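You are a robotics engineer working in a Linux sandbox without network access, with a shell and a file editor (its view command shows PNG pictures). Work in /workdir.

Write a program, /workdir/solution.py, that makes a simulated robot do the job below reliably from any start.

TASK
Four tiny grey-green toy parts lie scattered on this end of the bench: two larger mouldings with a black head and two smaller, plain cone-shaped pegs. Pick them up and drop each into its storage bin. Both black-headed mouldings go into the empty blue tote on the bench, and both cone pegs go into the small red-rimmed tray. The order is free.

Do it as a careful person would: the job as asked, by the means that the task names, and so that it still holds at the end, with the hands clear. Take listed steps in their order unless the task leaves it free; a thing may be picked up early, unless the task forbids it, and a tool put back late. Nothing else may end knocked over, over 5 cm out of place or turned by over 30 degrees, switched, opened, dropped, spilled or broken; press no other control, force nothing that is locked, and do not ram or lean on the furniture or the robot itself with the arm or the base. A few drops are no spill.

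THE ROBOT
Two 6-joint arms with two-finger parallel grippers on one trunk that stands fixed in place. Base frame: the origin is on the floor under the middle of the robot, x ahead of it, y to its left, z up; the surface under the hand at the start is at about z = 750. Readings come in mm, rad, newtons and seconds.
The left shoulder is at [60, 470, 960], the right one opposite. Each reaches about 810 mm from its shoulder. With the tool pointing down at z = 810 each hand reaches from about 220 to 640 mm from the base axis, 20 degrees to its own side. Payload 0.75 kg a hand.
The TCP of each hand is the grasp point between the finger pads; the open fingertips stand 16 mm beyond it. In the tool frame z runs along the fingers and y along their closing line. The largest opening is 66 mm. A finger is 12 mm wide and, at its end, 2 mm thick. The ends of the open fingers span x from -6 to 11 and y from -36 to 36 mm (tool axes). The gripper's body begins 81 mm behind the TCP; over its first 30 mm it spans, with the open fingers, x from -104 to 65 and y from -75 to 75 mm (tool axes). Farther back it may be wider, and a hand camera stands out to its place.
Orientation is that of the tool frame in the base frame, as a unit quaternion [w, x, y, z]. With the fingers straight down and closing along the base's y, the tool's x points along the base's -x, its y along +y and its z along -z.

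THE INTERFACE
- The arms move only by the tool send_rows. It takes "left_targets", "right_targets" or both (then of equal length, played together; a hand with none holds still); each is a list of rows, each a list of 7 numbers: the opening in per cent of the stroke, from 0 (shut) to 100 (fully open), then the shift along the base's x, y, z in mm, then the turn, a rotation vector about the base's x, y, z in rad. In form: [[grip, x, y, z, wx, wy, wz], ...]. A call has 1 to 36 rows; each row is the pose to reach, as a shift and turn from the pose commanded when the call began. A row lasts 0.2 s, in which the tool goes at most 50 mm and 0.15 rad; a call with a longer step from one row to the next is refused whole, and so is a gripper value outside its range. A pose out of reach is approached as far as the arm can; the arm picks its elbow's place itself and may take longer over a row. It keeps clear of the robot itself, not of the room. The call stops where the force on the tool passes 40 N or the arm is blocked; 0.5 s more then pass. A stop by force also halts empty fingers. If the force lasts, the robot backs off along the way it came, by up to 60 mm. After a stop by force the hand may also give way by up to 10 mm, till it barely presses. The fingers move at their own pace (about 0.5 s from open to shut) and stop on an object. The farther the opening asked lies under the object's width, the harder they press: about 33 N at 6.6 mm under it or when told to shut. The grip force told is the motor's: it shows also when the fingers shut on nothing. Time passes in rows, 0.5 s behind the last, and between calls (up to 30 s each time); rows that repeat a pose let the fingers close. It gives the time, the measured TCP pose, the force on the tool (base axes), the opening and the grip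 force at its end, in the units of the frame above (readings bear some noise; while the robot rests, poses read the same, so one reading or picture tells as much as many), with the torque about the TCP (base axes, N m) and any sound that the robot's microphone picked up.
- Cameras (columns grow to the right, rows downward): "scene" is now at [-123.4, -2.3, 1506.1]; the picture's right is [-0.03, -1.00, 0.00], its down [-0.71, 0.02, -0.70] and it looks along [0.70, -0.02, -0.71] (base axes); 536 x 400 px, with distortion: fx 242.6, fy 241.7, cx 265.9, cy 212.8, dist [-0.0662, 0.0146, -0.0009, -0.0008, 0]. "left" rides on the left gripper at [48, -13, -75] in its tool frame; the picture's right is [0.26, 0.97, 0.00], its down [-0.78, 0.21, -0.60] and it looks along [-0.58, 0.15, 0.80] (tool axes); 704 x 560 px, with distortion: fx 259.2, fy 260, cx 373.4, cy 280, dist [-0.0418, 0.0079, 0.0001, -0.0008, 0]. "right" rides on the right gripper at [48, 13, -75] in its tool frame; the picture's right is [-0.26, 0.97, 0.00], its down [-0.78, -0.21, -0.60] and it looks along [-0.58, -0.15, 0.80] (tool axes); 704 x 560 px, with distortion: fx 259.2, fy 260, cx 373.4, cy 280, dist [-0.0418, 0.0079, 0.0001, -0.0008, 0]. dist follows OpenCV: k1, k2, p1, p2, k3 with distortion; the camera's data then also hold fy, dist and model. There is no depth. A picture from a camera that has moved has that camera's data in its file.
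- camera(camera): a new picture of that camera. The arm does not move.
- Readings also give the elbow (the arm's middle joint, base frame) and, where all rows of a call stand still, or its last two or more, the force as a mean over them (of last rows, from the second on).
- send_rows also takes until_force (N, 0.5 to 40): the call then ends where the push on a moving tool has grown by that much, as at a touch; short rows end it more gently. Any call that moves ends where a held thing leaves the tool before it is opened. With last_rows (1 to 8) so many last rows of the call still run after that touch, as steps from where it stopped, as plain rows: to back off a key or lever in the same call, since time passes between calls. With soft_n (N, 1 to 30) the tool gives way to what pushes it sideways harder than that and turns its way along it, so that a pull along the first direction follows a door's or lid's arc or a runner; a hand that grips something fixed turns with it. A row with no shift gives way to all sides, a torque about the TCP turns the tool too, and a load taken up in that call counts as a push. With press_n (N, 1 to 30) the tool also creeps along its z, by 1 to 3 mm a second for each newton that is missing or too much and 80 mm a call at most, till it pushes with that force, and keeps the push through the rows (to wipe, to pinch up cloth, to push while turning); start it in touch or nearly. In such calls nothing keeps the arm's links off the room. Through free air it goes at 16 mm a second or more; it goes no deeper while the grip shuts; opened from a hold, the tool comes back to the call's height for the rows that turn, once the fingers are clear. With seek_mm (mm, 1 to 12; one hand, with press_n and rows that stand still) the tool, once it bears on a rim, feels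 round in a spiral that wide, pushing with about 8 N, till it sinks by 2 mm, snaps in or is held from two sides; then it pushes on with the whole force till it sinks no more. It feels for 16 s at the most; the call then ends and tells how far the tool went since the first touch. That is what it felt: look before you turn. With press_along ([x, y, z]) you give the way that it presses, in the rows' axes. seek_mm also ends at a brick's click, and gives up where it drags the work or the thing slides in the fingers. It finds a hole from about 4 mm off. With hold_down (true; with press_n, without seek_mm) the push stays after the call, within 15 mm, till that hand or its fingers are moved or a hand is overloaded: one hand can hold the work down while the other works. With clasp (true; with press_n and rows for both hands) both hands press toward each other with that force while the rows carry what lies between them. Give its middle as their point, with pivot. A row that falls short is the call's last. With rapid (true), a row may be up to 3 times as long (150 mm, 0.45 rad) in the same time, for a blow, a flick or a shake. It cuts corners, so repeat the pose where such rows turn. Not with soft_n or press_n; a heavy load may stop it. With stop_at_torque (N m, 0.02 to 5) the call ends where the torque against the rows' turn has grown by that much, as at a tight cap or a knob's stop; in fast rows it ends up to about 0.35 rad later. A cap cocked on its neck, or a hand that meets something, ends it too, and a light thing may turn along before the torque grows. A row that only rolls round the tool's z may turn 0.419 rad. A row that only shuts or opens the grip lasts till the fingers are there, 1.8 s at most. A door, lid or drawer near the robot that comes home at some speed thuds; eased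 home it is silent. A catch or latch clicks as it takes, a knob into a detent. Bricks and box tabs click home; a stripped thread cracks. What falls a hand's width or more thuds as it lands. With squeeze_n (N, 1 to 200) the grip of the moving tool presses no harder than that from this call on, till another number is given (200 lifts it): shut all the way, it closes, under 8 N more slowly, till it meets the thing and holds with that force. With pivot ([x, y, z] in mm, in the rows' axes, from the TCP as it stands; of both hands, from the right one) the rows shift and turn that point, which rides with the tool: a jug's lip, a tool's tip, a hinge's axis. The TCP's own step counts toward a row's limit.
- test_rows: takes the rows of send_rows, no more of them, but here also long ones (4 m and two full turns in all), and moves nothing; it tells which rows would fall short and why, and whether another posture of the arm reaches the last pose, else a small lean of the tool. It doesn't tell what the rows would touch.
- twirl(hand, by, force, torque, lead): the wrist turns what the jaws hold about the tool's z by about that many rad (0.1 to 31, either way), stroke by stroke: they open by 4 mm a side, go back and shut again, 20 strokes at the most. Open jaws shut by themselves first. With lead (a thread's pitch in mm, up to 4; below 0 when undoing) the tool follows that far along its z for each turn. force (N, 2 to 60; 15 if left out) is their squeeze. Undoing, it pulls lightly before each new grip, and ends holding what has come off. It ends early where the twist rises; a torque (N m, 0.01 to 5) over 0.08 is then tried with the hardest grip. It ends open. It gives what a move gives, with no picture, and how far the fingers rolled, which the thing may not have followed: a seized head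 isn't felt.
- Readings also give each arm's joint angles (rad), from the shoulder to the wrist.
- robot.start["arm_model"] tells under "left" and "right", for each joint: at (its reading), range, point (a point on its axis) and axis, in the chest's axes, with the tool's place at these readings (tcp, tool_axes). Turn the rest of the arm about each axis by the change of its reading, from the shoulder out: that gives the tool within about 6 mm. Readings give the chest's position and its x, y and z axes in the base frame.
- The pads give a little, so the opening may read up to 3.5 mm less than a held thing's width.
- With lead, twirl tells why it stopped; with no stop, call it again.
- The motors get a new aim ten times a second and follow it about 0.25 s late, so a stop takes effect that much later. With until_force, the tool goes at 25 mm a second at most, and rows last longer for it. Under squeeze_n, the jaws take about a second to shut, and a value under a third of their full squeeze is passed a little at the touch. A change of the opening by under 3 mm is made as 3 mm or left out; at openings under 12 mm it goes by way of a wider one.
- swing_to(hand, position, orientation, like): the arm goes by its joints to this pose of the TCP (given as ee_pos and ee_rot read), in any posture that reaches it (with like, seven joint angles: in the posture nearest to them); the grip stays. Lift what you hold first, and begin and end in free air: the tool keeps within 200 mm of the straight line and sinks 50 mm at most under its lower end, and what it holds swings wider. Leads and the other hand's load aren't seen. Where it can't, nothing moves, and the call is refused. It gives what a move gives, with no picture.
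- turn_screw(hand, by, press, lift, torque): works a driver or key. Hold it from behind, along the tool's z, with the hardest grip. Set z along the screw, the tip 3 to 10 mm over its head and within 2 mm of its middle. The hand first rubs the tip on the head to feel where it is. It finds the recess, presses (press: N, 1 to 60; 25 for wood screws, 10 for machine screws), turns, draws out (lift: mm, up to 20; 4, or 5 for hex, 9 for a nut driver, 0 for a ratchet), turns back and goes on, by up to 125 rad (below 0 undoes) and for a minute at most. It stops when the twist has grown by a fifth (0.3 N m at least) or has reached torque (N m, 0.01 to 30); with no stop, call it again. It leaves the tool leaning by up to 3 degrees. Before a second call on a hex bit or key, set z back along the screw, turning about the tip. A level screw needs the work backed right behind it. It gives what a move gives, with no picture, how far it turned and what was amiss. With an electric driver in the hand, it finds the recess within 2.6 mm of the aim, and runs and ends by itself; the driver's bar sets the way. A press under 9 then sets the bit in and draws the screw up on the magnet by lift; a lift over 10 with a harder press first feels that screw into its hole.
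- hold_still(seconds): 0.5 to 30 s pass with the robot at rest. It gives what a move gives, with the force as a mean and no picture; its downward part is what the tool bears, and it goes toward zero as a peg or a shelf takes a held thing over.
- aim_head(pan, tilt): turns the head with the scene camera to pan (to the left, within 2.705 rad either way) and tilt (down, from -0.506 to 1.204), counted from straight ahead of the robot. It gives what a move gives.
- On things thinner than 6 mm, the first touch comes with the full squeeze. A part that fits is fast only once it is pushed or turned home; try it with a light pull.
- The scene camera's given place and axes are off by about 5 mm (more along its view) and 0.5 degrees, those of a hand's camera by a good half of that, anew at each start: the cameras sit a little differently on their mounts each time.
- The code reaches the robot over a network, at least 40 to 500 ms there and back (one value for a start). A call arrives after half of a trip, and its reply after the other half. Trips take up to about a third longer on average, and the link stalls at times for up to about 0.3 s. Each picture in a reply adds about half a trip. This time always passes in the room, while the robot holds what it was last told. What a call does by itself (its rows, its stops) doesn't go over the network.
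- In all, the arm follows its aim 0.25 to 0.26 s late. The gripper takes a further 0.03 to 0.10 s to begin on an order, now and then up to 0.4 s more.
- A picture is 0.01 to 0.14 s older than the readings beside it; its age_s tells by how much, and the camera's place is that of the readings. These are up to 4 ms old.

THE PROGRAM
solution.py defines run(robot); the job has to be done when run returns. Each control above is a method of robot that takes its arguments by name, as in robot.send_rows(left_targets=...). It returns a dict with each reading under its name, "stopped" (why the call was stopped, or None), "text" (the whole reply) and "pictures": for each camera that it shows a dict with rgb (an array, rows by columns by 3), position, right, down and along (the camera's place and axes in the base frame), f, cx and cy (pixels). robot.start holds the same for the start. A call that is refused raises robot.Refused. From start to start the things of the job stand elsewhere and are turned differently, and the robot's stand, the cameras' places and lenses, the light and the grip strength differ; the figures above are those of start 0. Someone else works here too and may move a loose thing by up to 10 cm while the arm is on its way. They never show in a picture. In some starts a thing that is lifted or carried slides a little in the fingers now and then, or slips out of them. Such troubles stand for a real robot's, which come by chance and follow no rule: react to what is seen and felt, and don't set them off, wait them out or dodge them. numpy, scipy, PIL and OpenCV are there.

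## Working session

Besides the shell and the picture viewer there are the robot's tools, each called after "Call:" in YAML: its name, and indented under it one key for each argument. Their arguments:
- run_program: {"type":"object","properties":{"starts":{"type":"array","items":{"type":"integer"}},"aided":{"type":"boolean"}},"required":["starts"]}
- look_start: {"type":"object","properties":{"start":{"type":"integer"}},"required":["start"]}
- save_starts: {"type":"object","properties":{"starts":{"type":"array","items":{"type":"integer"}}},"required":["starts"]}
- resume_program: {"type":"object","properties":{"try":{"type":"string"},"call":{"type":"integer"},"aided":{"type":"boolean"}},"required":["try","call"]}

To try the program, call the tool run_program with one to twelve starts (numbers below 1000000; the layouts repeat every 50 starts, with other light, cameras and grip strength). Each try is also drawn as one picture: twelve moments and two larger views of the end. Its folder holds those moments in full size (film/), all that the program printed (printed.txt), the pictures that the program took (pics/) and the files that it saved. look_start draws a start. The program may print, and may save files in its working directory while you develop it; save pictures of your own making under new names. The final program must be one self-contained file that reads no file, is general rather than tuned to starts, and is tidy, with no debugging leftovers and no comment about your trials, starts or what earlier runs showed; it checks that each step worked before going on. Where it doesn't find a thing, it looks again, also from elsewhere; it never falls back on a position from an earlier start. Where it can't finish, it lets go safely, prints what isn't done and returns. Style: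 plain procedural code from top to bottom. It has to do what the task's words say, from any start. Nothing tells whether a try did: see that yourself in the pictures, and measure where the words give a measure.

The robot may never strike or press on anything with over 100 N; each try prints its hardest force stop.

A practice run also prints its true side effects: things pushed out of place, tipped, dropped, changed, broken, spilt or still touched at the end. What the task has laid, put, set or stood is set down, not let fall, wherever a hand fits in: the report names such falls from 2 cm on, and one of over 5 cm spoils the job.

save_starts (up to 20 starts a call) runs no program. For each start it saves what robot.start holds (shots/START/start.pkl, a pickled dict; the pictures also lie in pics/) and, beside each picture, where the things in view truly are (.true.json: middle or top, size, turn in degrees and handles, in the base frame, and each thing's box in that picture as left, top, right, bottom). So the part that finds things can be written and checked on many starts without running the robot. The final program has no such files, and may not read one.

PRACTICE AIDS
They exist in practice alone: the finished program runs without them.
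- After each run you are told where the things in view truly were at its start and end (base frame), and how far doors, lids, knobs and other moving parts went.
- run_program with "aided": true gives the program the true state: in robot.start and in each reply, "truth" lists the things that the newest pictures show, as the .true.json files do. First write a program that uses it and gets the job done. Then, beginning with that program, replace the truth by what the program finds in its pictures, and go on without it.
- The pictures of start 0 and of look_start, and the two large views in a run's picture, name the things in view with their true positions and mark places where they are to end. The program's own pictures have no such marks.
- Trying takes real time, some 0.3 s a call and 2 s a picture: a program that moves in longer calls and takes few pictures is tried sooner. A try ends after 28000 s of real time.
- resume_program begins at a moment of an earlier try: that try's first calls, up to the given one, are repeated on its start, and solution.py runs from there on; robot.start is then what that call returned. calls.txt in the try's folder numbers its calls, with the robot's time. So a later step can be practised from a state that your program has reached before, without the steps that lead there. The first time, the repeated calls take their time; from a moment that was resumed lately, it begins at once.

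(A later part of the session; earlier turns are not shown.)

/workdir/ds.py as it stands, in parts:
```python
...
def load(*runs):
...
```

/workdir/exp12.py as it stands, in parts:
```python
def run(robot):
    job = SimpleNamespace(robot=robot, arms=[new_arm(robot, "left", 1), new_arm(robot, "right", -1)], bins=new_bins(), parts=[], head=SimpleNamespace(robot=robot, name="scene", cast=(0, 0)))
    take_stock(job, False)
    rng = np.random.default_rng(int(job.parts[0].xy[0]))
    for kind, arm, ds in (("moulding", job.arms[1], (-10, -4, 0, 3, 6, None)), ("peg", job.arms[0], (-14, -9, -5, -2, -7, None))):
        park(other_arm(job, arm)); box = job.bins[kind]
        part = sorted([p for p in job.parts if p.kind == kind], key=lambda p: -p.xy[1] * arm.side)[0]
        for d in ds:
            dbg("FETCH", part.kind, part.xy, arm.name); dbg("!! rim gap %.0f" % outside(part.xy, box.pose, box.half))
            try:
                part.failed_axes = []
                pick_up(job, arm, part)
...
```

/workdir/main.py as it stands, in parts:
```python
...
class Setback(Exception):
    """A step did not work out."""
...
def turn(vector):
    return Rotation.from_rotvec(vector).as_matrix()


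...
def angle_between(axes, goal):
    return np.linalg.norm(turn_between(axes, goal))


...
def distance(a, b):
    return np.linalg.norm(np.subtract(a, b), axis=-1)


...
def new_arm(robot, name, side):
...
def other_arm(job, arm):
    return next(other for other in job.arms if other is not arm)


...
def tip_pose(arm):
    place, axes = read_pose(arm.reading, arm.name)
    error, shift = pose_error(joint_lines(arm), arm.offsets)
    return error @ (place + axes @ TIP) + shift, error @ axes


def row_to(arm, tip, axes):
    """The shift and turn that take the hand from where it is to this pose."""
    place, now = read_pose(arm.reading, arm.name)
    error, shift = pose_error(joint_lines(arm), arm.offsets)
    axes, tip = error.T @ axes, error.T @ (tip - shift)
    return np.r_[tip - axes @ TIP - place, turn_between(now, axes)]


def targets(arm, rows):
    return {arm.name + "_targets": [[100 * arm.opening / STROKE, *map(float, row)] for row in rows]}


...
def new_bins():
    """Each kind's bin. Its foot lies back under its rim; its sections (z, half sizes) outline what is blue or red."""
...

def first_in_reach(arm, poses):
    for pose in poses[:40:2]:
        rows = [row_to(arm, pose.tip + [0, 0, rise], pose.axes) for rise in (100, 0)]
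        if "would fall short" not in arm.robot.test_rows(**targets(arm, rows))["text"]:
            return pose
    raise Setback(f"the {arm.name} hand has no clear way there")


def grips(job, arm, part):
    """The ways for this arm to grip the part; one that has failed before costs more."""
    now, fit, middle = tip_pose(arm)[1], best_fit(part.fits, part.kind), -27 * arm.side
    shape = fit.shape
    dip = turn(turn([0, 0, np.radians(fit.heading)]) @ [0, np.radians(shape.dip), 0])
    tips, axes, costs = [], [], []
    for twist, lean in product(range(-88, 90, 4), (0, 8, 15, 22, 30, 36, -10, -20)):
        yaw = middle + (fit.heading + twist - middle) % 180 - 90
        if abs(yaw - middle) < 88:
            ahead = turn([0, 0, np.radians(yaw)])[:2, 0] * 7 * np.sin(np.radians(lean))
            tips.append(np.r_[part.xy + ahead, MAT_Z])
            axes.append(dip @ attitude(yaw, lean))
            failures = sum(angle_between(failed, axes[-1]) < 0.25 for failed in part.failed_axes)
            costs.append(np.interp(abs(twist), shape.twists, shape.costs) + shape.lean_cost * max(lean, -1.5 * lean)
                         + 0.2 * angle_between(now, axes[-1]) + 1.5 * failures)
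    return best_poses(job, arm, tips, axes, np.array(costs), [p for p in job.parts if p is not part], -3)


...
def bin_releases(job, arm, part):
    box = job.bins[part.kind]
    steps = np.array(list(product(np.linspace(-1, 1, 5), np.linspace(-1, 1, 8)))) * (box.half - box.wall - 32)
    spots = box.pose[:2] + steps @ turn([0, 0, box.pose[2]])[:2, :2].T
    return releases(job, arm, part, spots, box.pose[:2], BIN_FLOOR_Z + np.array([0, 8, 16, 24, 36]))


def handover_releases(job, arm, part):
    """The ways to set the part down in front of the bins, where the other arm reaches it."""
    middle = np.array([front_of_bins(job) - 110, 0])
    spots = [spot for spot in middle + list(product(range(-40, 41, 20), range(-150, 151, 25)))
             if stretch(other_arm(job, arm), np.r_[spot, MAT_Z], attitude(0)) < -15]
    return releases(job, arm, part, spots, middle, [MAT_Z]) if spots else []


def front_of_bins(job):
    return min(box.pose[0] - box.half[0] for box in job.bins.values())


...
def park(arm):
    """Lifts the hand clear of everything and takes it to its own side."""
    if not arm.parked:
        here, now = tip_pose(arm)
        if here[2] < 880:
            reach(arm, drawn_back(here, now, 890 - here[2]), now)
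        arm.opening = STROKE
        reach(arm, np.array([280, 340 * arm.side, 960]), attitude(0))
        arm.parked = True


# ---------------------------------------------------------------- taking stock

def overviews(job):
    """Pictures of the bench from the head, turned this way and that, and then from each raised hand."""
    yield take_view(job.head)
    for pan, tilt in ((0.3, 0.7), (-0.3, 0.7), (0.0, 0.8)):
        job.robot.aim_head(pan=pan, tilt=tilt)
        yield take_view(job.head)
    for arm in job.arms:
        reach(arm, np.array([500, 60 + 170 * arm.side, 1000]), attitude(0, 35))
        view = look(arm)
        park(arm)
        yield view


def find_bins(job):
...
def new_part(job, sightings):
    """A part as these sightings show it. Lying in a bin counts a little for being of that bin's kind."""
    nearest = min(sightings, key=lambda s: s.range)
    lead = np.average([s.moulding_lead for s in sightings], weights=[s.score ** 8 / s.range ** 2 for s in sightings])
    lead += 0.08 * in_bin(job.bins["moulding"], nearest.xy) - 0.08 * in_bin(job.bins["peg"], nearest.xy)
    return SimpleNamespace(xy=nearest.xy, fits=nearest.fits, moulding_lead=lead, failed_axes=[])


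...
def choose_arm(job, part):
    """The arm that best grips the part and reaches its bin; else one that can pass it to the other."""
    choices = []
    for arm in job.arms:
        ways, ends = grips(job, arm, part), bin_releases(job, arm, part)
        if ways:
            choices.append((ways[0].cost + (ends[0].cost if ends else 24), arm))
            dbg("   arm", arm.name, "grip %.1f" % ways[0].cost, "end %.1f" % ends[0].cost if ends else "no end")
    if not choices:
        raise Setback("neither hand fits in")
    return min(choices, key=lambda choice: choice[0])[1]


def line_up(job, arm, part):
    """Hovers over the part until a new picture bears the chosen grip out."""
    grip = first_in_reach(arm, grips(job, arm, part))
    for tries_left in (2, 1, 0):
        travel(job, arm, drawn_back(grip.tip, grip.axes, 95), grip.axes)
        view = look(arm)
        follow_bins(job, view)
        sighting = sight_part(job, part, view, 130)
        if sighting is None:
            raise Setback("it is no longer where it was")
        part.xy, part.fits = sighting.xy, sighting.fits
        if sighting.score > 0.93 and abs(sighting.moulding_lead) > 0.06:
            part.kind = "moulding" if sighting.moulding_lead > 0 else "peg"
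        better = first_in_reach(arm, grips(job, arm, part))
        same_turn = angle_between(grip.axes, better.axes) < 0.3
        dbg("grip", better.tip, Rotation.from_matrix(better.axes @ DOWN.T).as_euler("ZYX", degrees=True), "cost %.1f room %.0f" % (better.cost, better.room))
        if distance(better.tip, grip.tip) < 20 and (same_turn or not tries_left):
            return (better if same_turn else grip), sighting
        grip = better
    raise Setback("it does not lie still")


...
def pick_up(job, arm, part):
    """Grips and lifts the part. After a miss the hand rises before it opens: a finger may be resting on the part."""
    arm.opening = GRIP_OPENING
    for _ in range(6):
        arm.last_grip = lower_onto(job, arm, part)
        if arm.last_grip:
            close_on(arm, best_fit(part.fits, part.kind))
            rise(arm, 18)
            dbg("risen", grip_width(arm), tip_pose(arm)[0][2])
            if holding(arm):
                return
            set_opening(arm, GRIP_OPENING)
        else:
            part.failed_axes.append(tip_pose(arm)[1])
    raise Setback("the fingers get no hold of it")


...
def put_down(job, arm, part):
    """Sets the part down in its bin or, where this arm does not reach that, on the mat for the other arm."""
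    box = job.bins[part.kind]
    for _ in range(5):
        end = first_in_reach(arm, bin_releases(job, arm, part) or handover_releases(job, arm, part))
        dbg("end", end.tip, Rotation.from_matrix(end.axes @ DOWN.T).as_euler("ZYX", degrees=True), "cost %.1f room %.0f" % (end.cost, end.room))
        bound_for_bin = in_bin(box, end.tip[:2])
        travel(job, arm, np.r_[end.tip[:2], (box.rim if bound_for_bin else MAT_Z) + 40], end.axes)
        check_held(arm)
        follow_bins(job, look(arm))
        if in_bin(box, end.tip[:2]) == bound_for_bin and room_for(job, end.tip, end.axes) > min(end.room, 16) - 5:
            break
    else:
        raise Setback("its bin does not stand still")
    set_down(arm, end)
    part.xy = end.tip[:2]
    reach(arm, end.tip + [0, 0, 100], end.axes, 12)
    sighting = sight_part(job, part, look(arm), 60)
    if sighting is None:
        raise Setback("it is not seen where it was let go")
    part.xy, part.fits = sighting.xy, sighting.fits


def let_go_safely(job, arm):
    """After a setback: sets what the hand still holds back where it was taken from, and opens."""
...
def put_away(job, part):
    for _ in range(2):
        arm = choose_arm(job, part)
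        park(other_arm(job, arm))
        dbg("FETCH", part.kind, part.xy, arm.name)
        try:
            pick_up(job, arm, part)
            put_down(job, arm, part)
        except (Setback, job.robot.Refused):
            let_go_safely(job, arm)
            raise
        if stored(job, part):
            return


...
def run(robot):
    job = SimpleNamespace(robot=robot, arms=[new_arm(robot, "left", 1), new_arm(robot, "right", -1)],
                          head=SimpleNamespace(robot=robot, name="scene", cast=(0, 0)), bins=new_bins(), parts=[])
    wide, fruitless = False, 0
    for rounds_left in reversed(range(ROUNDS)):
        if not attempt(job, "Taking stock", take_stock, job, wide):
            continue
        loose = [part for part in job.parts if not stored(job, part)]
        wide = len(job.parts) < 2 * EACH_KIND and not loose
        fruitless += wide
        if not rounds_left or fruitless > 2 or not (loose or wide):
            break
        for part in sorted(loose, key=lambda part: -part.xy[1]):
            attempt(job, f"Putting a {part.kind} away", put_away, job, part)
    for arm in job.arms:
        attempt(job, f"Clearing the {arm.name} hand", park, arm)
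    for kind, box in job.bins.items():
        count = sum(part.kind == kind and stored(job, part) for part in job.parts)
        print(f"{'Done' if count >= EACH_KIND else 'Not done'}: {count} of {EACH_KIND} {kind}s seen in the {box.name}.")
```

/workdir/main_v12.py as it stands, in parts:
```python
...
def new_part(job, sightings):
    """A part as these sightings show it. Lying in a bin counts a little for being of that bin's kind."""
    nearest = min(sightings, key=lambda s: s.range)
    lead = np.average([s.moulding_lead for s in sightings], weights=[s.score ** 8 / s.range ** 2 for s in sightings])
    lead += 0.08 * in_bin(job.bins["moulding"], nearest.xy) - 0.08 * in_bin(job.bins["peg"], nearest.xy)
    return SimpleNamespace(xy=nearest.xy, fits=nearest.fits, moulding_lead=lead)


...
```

```bash
cd /workdir && cat > slips2.py <<'E'
import pickle,sys,numpy as np
from scipy.spatial.transform import Rotation
np.set_printoptions(precision=1,suppress=True,linewidth=220)
kind=sys.argv[1]
for run in sys.argv[2:]:
    L=pickle.load(open(run+'/log.pkl','rb'))
    tr=open(run+'/trace.txt').read().split('\n')
    shuts=[(int(l.split()[0]),l) for l in tr if ' shut ' in l]
    for i,l in shuts:
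        name='left' if 'left_targets' in L[i][1] else 'right'
        def st(j):
            r=L[j][2]; p=np.array(r[name+'_ee_pos']); w,x,y,z=r[name+'_ee_rot']; A=Rotation.from_quat([x,y,z,w]).as_matrix(); p=p+A@[3.5,0,15.5]
            ps=[t for t in r.get('truth',[]) if 'peg' in t['name'] or 'mould' in t['name']]
            t=min(ps,key=lambda t:np.linalg.norm(t['centre']-p)); return t,A.T@(t['centre']-p)
        t,r0=st(i); out=[]
        if kind not in t['name']: continue
        for j in range(i,len(L)):
            n,k,r=L[j]
            if n!='send_rows': continue
            if k[name+'_targets'][-1][0]>35: break
            t,rel=st(j); out.append('[%.0f %.0f %.0f t%d w%.1f]'%(*(rel-r0),t['tilt'],r[name+'_grip_width']))
            if r['stopped']: out.append('LOST'); break
        print(run[9:],i,' '.join(out))
E
python3 slips2.py mould runs/031* | cut -c1-260; sed -n '/^ *24[0-9] /,/^ *26[2-9] /p' runs/031_start51/trace.txt | grep -v blob | cut -c1-160 | head -40
```

```text
start100 142 [0 0 0 t0 w12.6] [-0 -0 0 t1 w12.6] [-4 2 -0 t1 w12.6] [-4 3 1 t1 w12.6] [1 8 9 t7 w12.6] [0 8 9 t6 w12.6] [0 7 8 t6 w12.6] [0 7 8 t6 w12.6] [1 7 8 t6 w12.6]
start100 184 [0 0 0 t1 w12.5] [-0 -0 0 t3 w12.6] [0 -0 -0 t3 w12.6] [4 -2 1 t2 w12.6] [3 -2 2 t1 w12.6] [3 -2 1 t1 w12.6] [2 -2 1 t1 w12.6] [3 -2 1 t1 w12.6]
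start51 135 [0 0 0 t0 w16.9] [0 0 1 t1 w16.9] [-0 0 0 t2 w16.9] [-0 0 0 t25 w16.9] [-0 1 1 t24 w16.9] [0 2 1 t24 w16.9] [0 2 1 t24 w16.9] [0 2 0 t23 w16.9]
start51 179 [0 0 0 t0 w12.5] [0 -0 0 t2 w12.5] [1 -1 0 t3 w12.5] [0 -0 -0 t11 w12.5] [0 0 0 t9 w12.5] [0 0 1 t9 w12.5] [1 0 -0 t9 w12.5] [1 1 1 t8 w12.5]
start52 232 [0 0 0 t0 w12.5] [-0 -0 0 t2 w12.5] [0 -1 0 t2 w12.5] [-9 -4 2 t9 w12.5] [-9 -3 1 t8 w12.5] [-9 -3 2 t8 w12.5] [-9 -3 1 t8 w12.5] [-9 -3 2 t8 w12.5]
start52 274 [0 0 0 t0 w12.5] [-1 0 -0 t1 w12.5] [-2 -1 -0 t2 w12.5] [5 -2 4 t24 w12.5] [5 -2 4 t24 w12.5] [5 -2 3 t25 w12.5] [4 -1 4 t25 w12.5] [5 -2 3 t24 w12.5]
start53 290 [0 0 0 t0 w12.8] [1 -1 1 t1 w12.8] [1 -2 0 t2 w12.8] [0 -4 4 t4 w12.8] [1 -3 4 t1 w12.8] [-0 -3 4 t1 w12.8] [0 -3 4 t1 w12.8] [0 -2 4 t0 w12.8]
start53 331 [0 0 0 t0 w12.6] [1 -1 0 t2 w12.6] [0 -2 -0 t2 w12.6] [-2 -7 4 t33 w12.6] [-1 -7 7 t33 w12.5] [-1 -8 7 t32 w12.5] [-1 -8 6 t32 w12.5] [-2 -8 6 t32 w12.5]
start55 142 [0 0 0 t0 w12.6] [0 -0 0 t2 w12.6] [0 -0 -0 t3 w12.6] [8 1 -0 t7 w12.6] [7 1 0 t6 w12.6] [7 1 0 t7 w12.6] [7 1 1 t9 w12.6] [7 0 0 t7 w12.6] [8 0 0 t7 w12.6]
start55 187 [0 0 0 t0 w12.2] [-1 -0 0 t1 w12.6] [-0 0 -0 t2 w12.6] [1 1 -1 t9 w12.6] [3 2 -0 t9 w12.6] [2 2 -1 t8 w12.2] [3 2 -0 t6 w12.6] [2 1 -1 t8 w12.2] [2 2 -0 t8 w12.2]
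start58 151 [0 0 0 t0 w12.5] [0 0 -0 t1 w12.5] [-0 1 0 t2 w12.5] [0 -1 -0 t8 w12.5] [-0 0 -1 t9 w12.5] [-1 -1 -0 t8 w12.5] [-1 -1 -0 t8 w12.5] [-0 -1 0 t8 w12.5]
start58 193 [0 0 0 t0 w12.5] [-0 1 0 t1 w12.5] [-0 1 0 t2 w12.5] [-1 2 -2 t30 w12.5] [-1 2 -1 t33 w12.5] [-1 3 -2 t33 w12.5] [-1 3 -2 t31 w12.5]
start59 161 [0 0 0 t0 w12.5] [0 0 1 t2 w12.5] [0 -1 1 t2 w12.5] [7 1 0 t3 w12.5] [7 -0 1 t3 w12.5] [6 1 1 t1 w12.5] [6 0 1 t2 w12.5] [6 0 0 t1 w12.5] [6 1 1 t1 w12.5]
start59 233 [0 0 0 t0 w12.5] [-0 -0 0 t1 w12.5] [1 1 1 t1 w12.5] [3 0 1 t3 w12.5] [3 0 1 t6 w12.5] [3 0 2 t5 w12.5] [3 1 1 t3 w12.5] [2 -0 1 t5 w12.5] [2 0 1 t5 w12.5]
start60 152 [0 0 0 t1 w12.2] [-0 -0 0 t2 w12.2] [0 0 0 t2 w12.2] [-3 -3 -0 t3 w12.2] [-2 -3 1 t1 w12.2] [-2 -3 1 t1 w12.2] [-2 -3 1 t1 w12.2] [-3 -3 -0 t1 w12.2]
start60 201 [0 0 0 t0 w12.5] [-1 -1 -0 t0 w12.5] [-0 0 0 t0 w12.5] [0 -2 -3 t27 w12.5] [1 -1 -3 t26 w12.5] [1 -1 -4 t26 w12.5] [2 -1 -3 t25 w12.5] [2 -1 -4 t25 w12.5]
start62 147 [0 0 0 t0 w12.6] [1 -0 -0 t0 w12.6] [1 -2 0 t0 w12.6] [3 -2 -1 t12 w12.6] [4 -3 -1 t12 w12.6] [3 -3 -1 t13 w12.6] [3 -2 -1 t12 w12.6] [4 -2 -1 t12 w12.6] [3 -2 -1 t13 w12.6]
start62 196 [0 0 0 t0 w12.4] [-1 -0 0 t2 w12.4] [-1 1 0 t3 w12.4] [-5 -0 2 t14 w12.4] [-6 1 2 t15 w12.4] [-6 1 2 t16 w12.4] [-6 1 1 t18 w12.4] [-6 2 1 t15 w12.4] [-6 2 1 t16 w12.4]
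start64 159 [0 0 0 t0 w12.6] [0 1 1 t0 w12.6] [-1 0 0 t0 w12.6] [-2 1 -3 t12 w12.6] [-2 -0 -3 t12 w12.6] [-2 0 -2 t12 w12.6] [-2 -0 -2 t12 w12.6] [-3 -0 -3 t13 w12.6]
start64 206 [0 0 0 t0 w12.4] [0 0 0 t1 w12.4] [-1 -0 0 t1 w12.4] [-1 5 -3 t27 w12.5] [0 5 -3 t26 w12.5] [0 5 -2 t26 w12.5] [0 4 -2 t26 w12.5]
start65 178 [0 0 0 t0 w12.4] [-0 0 0 t1 w12.4] [-0 1 0 t2 w12.4] [-6 -2 2 t4 w12.4] [-5 -2 2 t2 w12.4] [-5 -2 1 t2 w12.4] [-5 -3 2 t2 w12.4] [-5 -2 2 t2 w12.4] [-5 -2 2 t2 w12.4]
start65 226 [0 0 0 t1 w12.7] [0 -0 -0 t2 w12.7] [0 -0 0 t2 w12.7] [1 2 1 t3 w12.7] [1 1 1 t1 w12.7] [1 2 1 t1 w12.7] [0 2 0 t1 w12.7] [1 2 0 t1 w12.7]
start68 141 [0 0 0 t0 w12.7] [-0 -0 0 t2 w12.7] [0 -1 -0 t3 w12.7] [7 4 -3 t19 w12.7] [7 4 -2 t16 w12.7] [7 4 -2 t17 w12.7] [7 4 -2 t15 w12.7] [8 4 -2 t16 w12.7]
start68 187 [0 0 0 t0 w12.9] [-0 -1 0 t1 w12.9] [-1 -2 0 t2 w12.9] [-1 -3 -2 t12 w12.9] [-1 -2 -1 t11 w12.9] [-1 -1 -1 t10 w12.9] [-1 -1 -1 t10 w12.9]
241    step [  0.7   1.1 765.9] 5.2
242    step [ -0.5   0.1 765.4] 5.32
243    step [ -0.6   0.1 763.4] 5.79
244    step [ -1.5   1.  760.1] 4.37
245    step [ -2.6   2.1 756.2] 4.0
246    step [  0.5   0.1 755.1] 5.41
247    step [  0.8  -0.2 755. ] 8.46
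248    step [  0.9  -0.2 754.9] 13.63
254    touch [  0.8  -0.3 755.3] 0.17
255 between True 0.2 0.8 z 755.3
256 shut 7.8 want 9.4 2.93 twist 80
257 risen 7.8 759.382177417412
258 end [489.7 206.9 756. ] [-14.3   0.    0. ] cost 3.8 room 20
260    [stopped: stopped in row 6 (left hand): the held thing left the tool; the commanded pose is now the measured one]
261 !! Putting a peg away: stopped in row 6 (left hand): the held thing left the tool; the commanded pose is now the measured one
266    bin tote [535.  -71.5   0. ] from [513.5 -70.2   0. ] wrong 0.00 n 3393
```

```bash
cd /workdir && python3 brief.py runs/031_start{51,59,64,65,53,100} | cut -c1-420
```

```text
== runs/031_start51
PART22 p(315,171)-0.10 p(300,245)-0.10 m(376,-19)0.10 m(364,-117)0.10
23 p L | (299,244) y-12 l-1 bT(0.99) -0.8,-1.7 z755.5 shut 13.0/13.3 r13.0 END !!Putting a peg away: stopped in row 3 (left hand): the held thing left 
61 p L | (313,170) y-98 l1 bT(0.98) -1.0,1.3 z755.9 shut 13.0/13.3 r13.0 END !!Putting a peg away: stopped in row 4 (left hand): the held thing left 
108 m R | (378,-18) y10 l8 bT(0.97) 1.3,-1.5 z754.9 shut 16.9/16.4 r16.9 END rel z764 w16.9
149 m R | (364,-116) y90 l-0 bT(0.96) -1.1,-0.0 z754.3 shut 12.5/12.8 r12.5 END rel z762 w12.5
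PART217 p(499,283)-0.18* p(366,175)-0.12 m(547,-158)0.12* m(574,-93)0.16*
218 p L | (364,177) y-34 l-0 | (366,175) y50 l-1 | (364,177) y-30 l-0 bT(0.82) 0.2,0.8 z755.3 shut 7.8/9.4 r7.8 END !!Putting a peg away: stopped in row 6 (left hand): the held thing left 
PART285 p(499,280)-0.17* p(348,193)-0.07 m(546,-158)0.13* m(574,-93)0.16*
286 p L | (348,193) y54 l1 bT(0.95) 1.5,1.0 z754.4 shut 11.4/13.3 r11.4 | (355,202) y-90 l-1 | (355,201) y-92 l-1 bT(0.98) 0.5,0.2 z754.3 shut 13.0/13.3 r13.0 END !!Putting a peg away: stopped in row 6 (left hand): the held thing left 
PART399 p(482,139)-0.19* p(497,284)-0.18* m(546,-158)0.13* m(573,-93)0.15*
== runs/031_start59
PART21 p(274,228)-0.10 p(259,302)-0.08 m(264,77)0.08 m(257,-83)0.09
23 p L | (259,302) y-12 l-1 bT(0.98) 0.5,0.9 z756.0 shut 13.7/13.3 r13.7 END rel z764 w13.7
65 p L | (274,228) y-100 l1 bT(0.97) 0.8,-1.2 z756.1 shut 13.3/13.3 r13.3 END rel z764 w13.3
116 m R !!Putting a moulding away: the right hand has no clear way there
137 m R | (257,-79) y92 l-0 bT(0.95) 0.7,1.4 z754.5 shut 12.5/12.4 r12.5 END rel z771 w12.5
PART201 p(448,259)-0.16* p(451,230)-0.14* m(262,75)0.09 m(458,-95)0.15*
201 m R | (264,81) y100 l22 bT(0.90) -0.3,0.4 z754.4 shut 12.5/12.5 r12.5 END rel z772 w12.5
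PART274 p(448,260)-0.16* p(451,231)-0.14* m(456,-96)0.15* m(475,-48)0.15*
== runs/031_start64
PART22 p(306,257)-0.10 p(322,182)-0.09 m(335,69)0.10 m(360,-100)0.11
24 p L | (305,257) y-10 l-1 bT(0.99) -2.1,-1.1 z757.0 shut 10.6/13.3 r11.2 | (295,264) y-6 l1 bT(0.98) -0.8,-0.7 z756.7 shut 13.7/13.3 r13.7 END !!Putting a peg away: stopped in row 11 (left hand): the held thing left
91 p L | (322,184) y-82 l-1 bT(0.99) 0.2,-0.2 z756.8 shut 13.1/13.2 r13.1 END !!Putting a peg away: stopped in row 7 (left hand): the held thing left 
132 m R | (336,73) y58 l22 bT(0.93) -0.0,-0.3 z756.8 shut 12.6/12.4 r12.6 END rel z762 w12.6
173 m R | (362,-97) y36 l8 bT(0.98) 0.0,-0.4 z754.3 shut 12.4/12.5 r12.4 END rel z766 w12.5
PART247 p(482,203)-0.15* p(290,132)-0.11 m(574,-93)0.12* m(542,-156)0.14*
249 p L | (291,131) y36 l-1 bT(0.99) 0.7,0.1 z755.3 shut 13.0/13.3 r13.0 END !!Putting a peg away: stopped in row 10 (left hand): the held thing left
PART318 p(481,203)-0.16* p(356,230)-0.07 m(575,-93)0.13* m(542,-156)0.14*
320 p L | (357,230) y-50 l1 bT(0.98) 0.7,-0.2 z755.3 shut 13.4/13.3 r13.4 END rel z762 w13.4
PART398 p(499,254)-0.20* p(480,204)-0.15* m(575,-93)0.12* m(543,-156)0.12*
== runs/031_start65
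PART21 p(325,177)-0.10 p(310,250)-0.09 m(291,-50)0.10 m(357,4)0.10
22 p L | (310,250) y-12 l-1 bT(0.98) -1.0,-0.3 z755.3 shut 12.2/13.3 r12.2 | (307,249) y-54 l1 | (307,249) y-54 l1 bT(0.99) 2.4,-1.4 z755.5 shut 13.1/13.3 !!Putting a peg away: stopped in row 6 (left hand): the held thing left 
95 p L | (325,176) y-98 l1 bT(0.99) -0.8,0.1 z755.5 shut 13.1/13.3 r13.1 END rel z760 w13.1
149 m R | (357,2) y92 l8 bT(0.97) -0.3,-0.3 z755.4 shut 12.4/12.4 r12.4 END END rel z763 w12.4
196 m R | (289,-51) y22 l-0 bT(0.99) -0.8,-0.1 z754.5 shut 12.7/12.4 r12.7 END rel z772 w12.7
PART264 p(502,206)-0.18* p(283,239)-0.12 m(542,-147)0.13* m(498,-146)0.17*
266 p L | (283,238) y-42 l1 bT(0.99) 0.2,-0.5 z755.0 shut 12.0/13.3 r12.0 | (283,240) y42 l-1 | (284,240) y42 l-1 bT(0.99) -0.3,0.4 z754.7 shut 12.2/13.3 r12.2 | (284,245) y-30 l-0 | (284,244) y-28 l-0 bT(0.96) -0.7,-0.2 z753.0 shut 14.5/5.1 e10.8 e5.1 r5.1 END rel z765 w5.1
PART407 p(502,259)-0.22* p(501,206)-0.18* m(541,-147)0.13* m(498,-147)0.16*
== runs/031_start53
PART21 p(324,180)-0.09 p(308,254)-0.08 m(283,8)0.08 m(299,-58)0.10
23 p L | (308,253) y-12 l-1 bT(0.99) -0.3,0.5 z756.5 shut 11.2/13.3 r11.2 | (301,254) y-70 l1 | (302,255) y-68 l1 bT(0.98) -1.3,0.4 z756.1 shut 11.0/13.3 r11.0 | (301,248) y-60 l-1 bT(0.99) -0.4,-0.6 z756.4 shut 13.1/13.3 r13.1 END rel z763 w13.1
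138 p L | (325,180) y-98 l1 bT(0.98) -0.4,1.2 z756.5 shut 11.4/13.3 r11.4 | (326,173) y-102 l-1 bT(0.99) -0.8,-0.2 z756.4 shut 10.7/13.3 r10.7 | (326,182) y8 l1 | (326,182) y8 l1 bT(0.99) -0.3,-0.5 z756.2 shut 13.0/13.3 r13.0 END !!Putting a peg away: stopped in row 4 (left hand): the held thing left 
263 m R | (281,9) y28 l-0 bT(0.97) 1.1,-0.9 z752.3 shut 12.8/12.5 r12.8 END rel z771 w12.8
304 m R | (298,-58) y-4 l-0 bT(0.98) 0.9,-0.1 z753.1 shut 12.6/12.4 r12.6 END rel z764 w12.5
PART371 p(495,219)-0.17* p(279,234)-0.10 m(562,-81)0.13* m(507,-146)0.14*
373 p L | (280,234) y22 l1 bT(0.99) -0.3,1.9 z756.2 shut 13.3/13.3 r13.3 END rel z764 w13.3
PART441 p(494,219)-0.17* p(500,190)-0.13* m(562,-80)0.12* m(506,-145)0.14*
== runs/031_start100
PART21 p(311,263)-0.09 p(328,190)-0.09 m(388,-113)0.10 m(423,114)0.12
23 p L | (312,263) y-10 l-1 bT(0.98) -1.6,-0.5 z755.5 shut 13.1/13.3 r13.1 END !!Putting a peg away: stopped in row 10 (left hand): the held thing left
62 p L | (329,190) y-96 l1 | (329,190) y-96 l1 bT(0.99) 0.0,0.0 z755.6 shut 13.1/13.3 r13.1 END rel z761 w13.1
114 m L | (429,114) y-4 l30 bT(0.94) -0.1,-0.3 z756.6 shut 12.6/12.5 r12.6 END rel z800 w12.6 !!Putting a moulding away: it is not seen where it was let go
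160 m R | (389,-116) y-40 l30 bT(0.93) -0.0,-0.2 z758.4 shut 12.5/12.6 r12.6 END rel z768 w12.6
PART225 p(521,255)-0.18* p(505,240)-0.16* m(570,-85)0.14* m(521,40)0.17*
```

```bash
cd /workdir && sed -n '/^11[0-9] /,/^138 /p' runs/031_start59/trace.txt | grep -v blob | cut -c1-330 | head -34;  sed -n '/^201 /,/^215 /p' runs/031_start59/trace.txt | grep -v blob | cut -c1-250 | head -24
```

```text
113    arm left grip 0.3 end 10.9
113    arm right grip 1.7 end 7.1
116 FETCH moulding [264.1  77.1] right
117    [test: right hand would fall short: row 2 (row 2: the arm would meet the robot's body; short by 42.0 mm and 0.0 rad; no clear posture reaches the last pose from here; it does with the tool turned by [-0.227,]
118    [test: right hand would fall short: row 2 (row 2: the arm would meet the robot's body; short by 43.0 mm and 0.0 rad; no clear posture reaches the last pose from here; it does with the tool turned by [-0.209,]
119    [test: right hand would fall short: row 2 (row 2: the arm would meet the robot's body; short by 43.0 mm and 0.0 rad; no clear posture reaches the last pose from here; it does with the tool turned by [-0.209,]
120    [test: right hand would fall short: row 2 (row 2: the arm would meet the robot's body; short by 39.0 mm and 0.0 rad; no clear posture reaches the last pose from here; it does with the tool turned by [-0.209,]
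121    [test: right hand would fall short: row 2 (row 2: the arm would meet the robot's body; short by 18.0 mm and 0.0 rad; no clear posture reaches the last pose from here; it does with the tool turned by [-0.209,]
122    [test: right hand would fall short: row 2 (row 2: the arm would meet the robot's body; short by 42.0 mm and 0.0 rad; no clear posture reaches the last pose from here; it does with the tool turned by [-0.209,]
123    [test: right hand would fall short: row 2 (row 2: the arm would meet the robot's body; short by 45.0 mm and 0.0 rad; no clear posture reaches the last pose from here; it does with the tool turned by [0.105, ]
124    [test: right hand would fall short: row 2 (row 2: the arm would meet the robot's body; short by 53.0 mm and 0.0 rad; no clear posture reaches the last pose from here; it does with the tool turned by [-0.192,]
125    [test: right hand would fall short: row 2 (row 2: the arm would meet the robot's body; short by 42.0 mm and 0.0 rad; no clear posture reaches the last pose from here; it does with the tool turned by [0.209, ]
126    [test: right hand would fall short: row 2 (row 2: the arm would meet the robot's body; short by 45.0 mm and 0.0 rad; no clear posture reaches the last pose from here; it does with the tool turned by [0.175, ]
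127    [test: right hand would fall short: row 2 (row 2: the arm would meet the robot's body; short by 48.0 mm and 0.0 rad; no clear posture reaches the last pose from here; it does with the tool turned by [0.105, ]
128    [test: right hand would fall short: row 2 (row 2: the arm would meet the robot's body; short by 39.0 mm and 0.0 rad; no clear posture reaches the last pose from here; it does with the tool turned by [-0.227,]
129    [test: right hand would fall short: row 2 (row 2: the arm would meet the robot's body; short by 50.0 mm and 0.0 rad; no clear posture reaches the last pose from here; it does with the tool turned by [0.122, ]
130    [test: right hand would fall short: row 2 (row 2: the arm would meet the robot's body; short by 50.0 mm and 0.0 rad; no clear posture reaches the last pose from here; it does with the tool turned by [0.157, ]
131    [test: right hand would fall short: row 2 (row 2: the arm would meet the robot's body; short by 56.0 mm and 0.0 rad; no clear posture reaches the last pose from here; it does with the tool turned by [-0.175,]
132    [test: right hand would fall short: row 2 (row 2: the arm would meet the robot's body; short by 50.0 mm and 0.0 rad; no clear posture reaches the last pose from here; it does with the tool turned by [0.105, ]
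133    [test: right hand would fall short: row 2 (row 2: the arm would meet the robot's body; short by 56.0 mm and 0.0 rad; no clear posture reaches the last pose from here)]
134    [test: right hand would fall short: row 2 (row 2: the arm would meet the robot's body; short by 52.0 mm and 0.0 rad; no clear posture reaches the last pose from here; it does with the tool turned by [0.157, ]
135    [test: right hand would fall short: row 2 (row 2: the arm would meet the robot's body; short by 50.0 mm and 0.0 rad; no clear posture reaches the last pose from here; it does with the tool turned by [0.07, 0]
136    [test: right hand would fall short: row 2 (row 2: the arm would meet the robot's body; short by 64.0 mm and 0.0 rad; no clear posture reaches the last pose from here; it does with the tool turned by [-0.349,]
137 !! Putting a moulding away: the right hand has no clear way there
137    arm left grip 1.7 end 10.9
137    arm right grip 0.4 end 7.1
137 FETCH moulding [257.3 -82.9] right
142    bin tote [466.1 -25.3   0.3] from [479.4 -31.5   1.4] wrong 0.00 n 3824
142    bin tote [482.1 -18.8   1.3] from [479.4 -31.5   1.4] wrong 0.00 n 5118
142    bin tray [446.6 262.7  -0.6] from [450.9 260.3  -0.5] wrong 0.00 n 372
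143 grip [256.9 -79.  753. ] [92.  0.  0.] cost 0.1 room 21
145 joints right [-0.  -0.2 -0.3  1.2 -1.3  3.3] 10 0.1
147 joints right [-0.  -0.2 -0.3  1.2 -1.3  3.3] 11 0.13
149 joints right [-0.  -0.2 -0.3  1.3 -1.3  3.2] 12 0.13
201 joints right [-0.  -0.2 -0.3  1.3 -1.3  3.2] 12 0.13
201 joints right [-0.  -0.2 -0.3  1.4 -1.4  3.1] 16 0.13
201 joints right [-0.  -0.1 -0.2  1.4 -1.4  3.3] 18 0.16
201 joints right [ 0.  -0.2  0.1  1.5 -1.4  4.1] 19 0.23
201    bin tote [473.  -26.6   1.2] from [466.1 -30.6   0.3] wrong 0.01 n 8967
201    bin tray [444.1 260.9  -0.3] from [446.3 261.5  -0.2] wrong 0.00 n 135
201 PART peg [448.5 258.9] 76 lead -0.16 stored
201 PART peg [451.4 230.5] 126 lead -0.14 stored
201 PART moulding [261.9  75.4] 280 lead 0.09 
201 PART moulding [457.8 -95.1] 6 lead 0.15 stored
201    arm left grip 0.4 end 9.6
201    arm right grip 1.5 end 7.0
201 FETCH moulding [261.9  75.4] right
207    bin tote [465.6 -24.5   0.5] from [473.  -26.6   1.2] wrong 0.01 n 2735
207    bin tote [476.4 -28.3   1. ] from [473.  -26.6   1.2] wrong 0.00 n 5518
207    bin tray [446.1 262.4  -0.4] from [444.1 260.9  -0.3] wrong 0.00 n 303
208 grip [263.6  80.7 753. ] [100. -22.   0.] cost 1.4 room 22
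210 joints right [ 0.  -0.2  0.1  1.5 -1.4  4.1] 21 0.22
212 joints right [ 0.  -0.2  0.1  1.5 -1.4  4.1] 22 0.22
214 joints right [ 0.  -0.2  0.1  1.5 -1.4  4.1] 23 0.22
215    step [ -0.8   1.4 765.9] 5.3
```

```bash
cd /workdir && head -5 runs/029_start72/calls.txt; grep -n -i 'block\|short\|body' runs/029_start72/calls.txt runs/030_start7[02]/calls.txt runs/029_start{54,135}/calls.txt | head; python3 - <<'E'
import json
for run,n in (('029_start72',20),('030_start70',8),('030_start72',20),('029_start135',23),('029_start54',36)):
    R=[json.loads(l) for l in open('runs/%s/res.jsonl'%run)]
    for r in R[n-1:n+1]: print(run,r['n'],'before',r['before']['c'],r['before']['yaw'],'open',r['open']['c'],r['open']['yaw'],r['open']['tilt'],r['open']['t'])
E
python3 - <<'E'
import json,glob
T=json.load(open(glob.glob('/workdir/shots/20/pics/*scene.true.json')[0]))['things']
for t in T: print(t['name'],t.get('centre'),t.get('top'),t.get('size'))
E
```

```text
1 2.2 s send_rows
2 6.1 s send_rows
3 6.3 s camera
4 8.9 s send_rows
5 9.1 s camera
029_start72 19 before [232.0, 326.0, 755.0] -98.0 open [240.0, 338.0, 755.0] 101.0 82 1145.2
029_start72 20 before [276.0, 321.0, 755.0] -29.0 open [283.0, 332.0, 755.0] 21.0 82 1300.0
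030_start70 7 before [236.0, 316.0, 755.0] -108.0 open [231.0, 317.0, 755.0] -99.0 82 524.0
030_start70 8 before [271.0, 270.0, 755.0] -19.0 open [274.0, 272.0, 755.0] -25.0 82 682.0
030_start72 19 before [228.0, 341.0, 755.0] 70.0 open [229.0, 341.0, 755.0] 75.0 82 1083.8
030_start72 20 before [277.0, 314.0, 755.0] -21.0 open [295.0, 324.0, 755.0] -178.0 82 1240.3
029_start135 22 before [278.0, 294.0, 755.0] -117.0 open [285.0, 293.0, 755.0] -108.0 82 1186.0
029_start135 23 before [285.0, 293.0, 755.0] -108.0 open [308.0, 277.0, 755.0] -117.0 82 1312.0
029_start54 35 before [398.0, 281.0, 755.0] 101.0 open [392.0, 283.0, 760.0] 108.0 180 1299.8
029_start54 36 before [366.0, 278.0, 755.0] -20.0 open [382.0, 295.0, 755.0] -11.0 82 1521.4
black-headed moulding [347.0, -126.0, 757.0] None [18.0, 13.0, 7.0]
empty blue tote [476.0, -79.0, 786.0] None [310.0, 200.0, 68.0]
black-headed moulding [296.0, 16.0, 757.0] None [18.0, 13.0, 7.0]
cone peg [273.0, 180.0, 755.0] None [11.0, 6.0, 13.0]
small red tray [451.0, 213.0, 763.0] None [200.0, 110.0, 22.0]
cone peg [258.0, 254.0, 755.0] None [11.0, 6.0, 13.0]
red stop button of the right fume booth [408.0, 548.0, 985.0] None None
green start button of the right fume booth [408.0, 554.0, 898.0] None None
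fan speed knob of the right fume booth [405.0, 548.0, 820.0] None None
```

```bash
cd /workdir && cp main.py main_v16.py && python3 - <<'E'
s=open('main.py').read()
def rep(a,b):
    global s
    assert s.count(a)==1,(s.count(a),a)
    s=s.replace(a,b)
rep('''def first_in_reach(arm, poses):
    for pose in poses[:40:2]:
        rows = [row_to(arm, pose.tip + [0, 0, rise], pose.axes) for rise in (100, 0)]
        if "would fall short" not in arm.robot.test_rows(**targets(arm, rows))["text"]:
            return pose
    raise Setback(f"the {arm.name} hand has no clear way there")
''','''def first_in_reach(arm, poses):
    """Tests the poses, ever more sparsely down the list, and gives the first that the robot finds in reach, or None."""
    for pose in [poses[k] for k in sorted({int(1.2 ** n) - 1 for n in range(40)}) if k < len(poses)]:
        rows = [row_to(arm, pose.tip + [0, 0, rise], pose.axes) for rise in (100, 0)]
        if "would fall short" not in arm.robot.test_rows(**targets(arm, rows))["text"]:
            return pose
    return None
''')
rep('''    """The ways for this arm to grip the part; one that has failed before costs more."""''','''    """The ways for this arm to grip the part. Where it has failed before they cost more, and alike ones the most."""''')
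rep('''    shape = fit.shape
    dip = turn(''','''    shape = fit.shape
    failed = [axes for name, xy, axes in job.failures if name == arm.name and distance(xy, part.xy) < 15]
    dip = turn(''')
rep('''            failures = sum(angle_between(failed, axes[-1]) < 0.25 for failed in part.failed_axes)
''','''            penalty = sum(2 if angle_between(earlier, axes[-1]) < 0.25 else 0.5 for earlier in failed)
''')
rep("+ 0.2 * angle_between(now, axes[-1]) + 1.5 * failures)","+ 0.2 * angle_between(now, axes[-1]) + penalty)")
rep('''    middle = np.array([front_of_bins(job) - 110, 0])
    spots = [spot for spot in middle + list(product(range(-40, 41, 20), range(-150, 151, 25)))
''','''    middle = np.array([front_of_bins(job) - 110, -25 * arm.side])
    spots = [spot for spot in middle + list(product(range(-40, 41, 20), range(-50, 51, 25)))
''')
rep("moulding_lead=lead, failed_axes=[])","moulding_lead=lead)")
rep('''    choices = []
    for arm in job.arms:
        ways, ends = grips(job, arm, part), bin_releases(job, arm, part)
        if ways:
            choices.append((ways[0].cost + (ends[0].cost if ends else 24), arm))
            dbg("   arm", arm.name, "grip %.1f" % ways[0].cost, "end %.1f" % ends[0].cost if ends else "no end")
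    if not choices:
        raise Setback("neither hand fits in")
    return min(choices, key=lambda choice: choice[0])[1]
''','''    choices = []
    for arm in job.arms:
        grip = first_in_reach(arm, grips(job, arm, part))
        if grip:
            end = first_in_reach(arm, bin_releases(job, arm, part))
            choices.append((grip.cost + (end.cost if end else 24), arm))
            dbg("   arm", arm.name, "grip %.1f" % grip.cost, "end %.1f" % end.cost if end else "no end")
    if not choices:
        raise Setback("neither hand gets to it")
    return min(choices, key=lambda choice: choice[0])[1]


def choose_grip(job, arm, part):
    grip = first_in_reach(arm, grips(job, arm, part))
    if grip is None:
        raise Setback(f"the {arm.name} hand has no clear way to it")
    return grip


def choose_release(job, arm, part):
    """A place in the part's bin or, where this arm does not reach that, on the mat for the other arm."""
    end = first_in_reach(arm, bin_releases(job, arm, part)) or first_in_reach(arm, handover_releases(job, arm, part))
    if end is None:
        raise Setback(f"the {arm.name} hand has no clear way to its bin")
    return end


def note_failure(job, arm, part):
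    job.failures.append((arm.name, part.xy, tip_pose(arm)[1]))
''')
rep('''    grip = first_in_reach(arm, grips(job, arm, part))
    for tries_left''','''    grip = choose_grip(job, arm, part)
    for tries_left''')
rep("better = first_in_reach(arm, grips(job, arm, part))","better = choose_grip(job, arm, part)")
rep("            part.failed_axes.append(tip_pose(arm)[1])\n","            note_failure(job, arm, part)\n")
rep('''    """Sets the part down in its bin or, where this arm does not reach that, on the mat for the other arm."""
''','''    """Carries the part over its bin, checks that the bin is still there, sets the part down and looks where it lies."""
''')
rep("end = first_in_reach(arm, bin_releases(job, arm, part) or handover_releases(job, arm, part))","end = choose_release(job, arm, part)")
rep('''        arm = choose_arm(job, part)
        park(other_arm(job, arm))
''','''        park_both(job)
        arm = choose_arm(job, part)
''')
rep('''        except (Setback, job.robot.Refused):
            let_go_safely(job, arm)
''','''        except (Setback, job.robot.Refused):
            note_failure(job, arm, part)
            let_go_safely(job, arm)
''')
rep('''    for arm in job.arms:
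        park(arm)
    find_bins(job)
''','''    park_both(job)
    find_bins(job)
''')
rep('''        arm.parked = True

''','''        arm.parked = True


def park_both(job):
    for arm in job.arms:
        park(arm)

''')
rep('''    job = SimpleNamespace(robot=robot, arms=[new_arm(robot, "left", 1), new_arm(robot, "right", -1)],
                          head=SimpleNamespace(robot=robot, name="scene", cast=(0, 0)), bins=new_bins(), parts=[])
''','''    job = SimpleNamespace(robot=robot, arms=[new_arm(robot, "left", 1), new_arm(robot, "right", -1)], bins=new_bins(),
                          head=SimpleNamespace(robot=robot, name="scene", cast=(0, 0)), parts=[], failures=[])
''')
open('main.py','w').write(s)
print(sorted({int(1.2 ** n) - 1 for n in range(40)}))
E
grep -n "failed_axes" main.py; sed -n '/^def park(arm)/,/^# ---/p' main.py
```

```text
[0, 1, 2, 3, 4, 5, 6, 7, 9, 11, 14, 17, 21, 25, 30, 37, 45, 54, 65, 78, 94, 113, 136, 163, 196, 236, 283, 340, 409, 491, 589, 707, 849, 1019, 1223]
def park(arm):
    """Lifts the hand clear of everything and takes it to its own side."""
    if not arm.parked:
        here, now = tip_pose(arm)
        if here[2] < 880:
            reach(arm, drawn_back(here, now, 890 - here[2]), now)
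        arm.opening = STROKE
        reach(arm, np.array([280, 340 * arm.side, 960]), attitude(0))
        arm.parked = True


def park_both(job):
    for arm in job.arms:
        park(arm)


# ---------------------------------------------------------------- taking stock
```

```bash
cd /workdir && cat moved.py | head -30; cat > moved2.py <<'E'
import pickle,sys,numpy as np
for run in sys.argv[1:]:
    L=pickle.load(open(run+'/log.pkl','rb')); seen={}
    for i,(n,k,r) in enumerate(L):
        for t in r.get('truth',[]):
            c=t.get('centre') or t.get('top')
            if c is None: continue
            S=seen.setdefault(t['name'],[])
            if min([np.linalg.norm(np.subtract(c,s)) for s in S],default=99)>8:
                d=min(np.linalg.norm(np.subtract(r[h+'_ee_pos'],c)) for h in('left','right'))
                if d>60 and i>25 and (S or 'peg' in t['name']): print(run[9:],i,t['name'],c,'hand %.0f away'%d,n)
                S.append(c)
E
python3 moved2.py runs/031*
```

```text
import pickle,sys,numpy as np
L=pickle.load(open(sys.argv[1]+'/log.pkl','rb')); last={}
for i,(n,k,r) in enumerate(L):
    for t in r.get('truth') or []:
        if t['name'][-4:] in('tote','tray'):
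            c=(t['centre'],t['yaw'],t['tilt'])
            if last.get(t['name'])!=c: print(i,n,t['name'],c); last[t['name']]=c
start100 61 cone peg [519.0, 240.0, 757.0] hand 85 away send_rows
start100 154 black-headed moulding [520.0, 42.0, 760.0] hand 74 away send_rows
start51 60 cone peg [507.0, 297.0, 757.0] hand 125 away send_rows
start51 103 cone peg [377.0, 187.0, 756.0] hand 91 away send_rows
start51 260 cone peg [360.0, 204.0, 755.0] hand 126 away send_rows
start51 370 cone peg [494.0, 154.0, 758.0] hand 65 away send_rows
start53 258 cone peg [279.0, 236.0, 755.0] hand 169 away send_rows
start64 90 cone peg [485.0, 199.0, 758.0] hand 86 away send_rows
start64 127 cone peg [294.0, 128.0, 755.0] hand 167 away send_rows
start64 290 cone peg [362.0, 225.0, 755.0] hand 152 away send_rows
```

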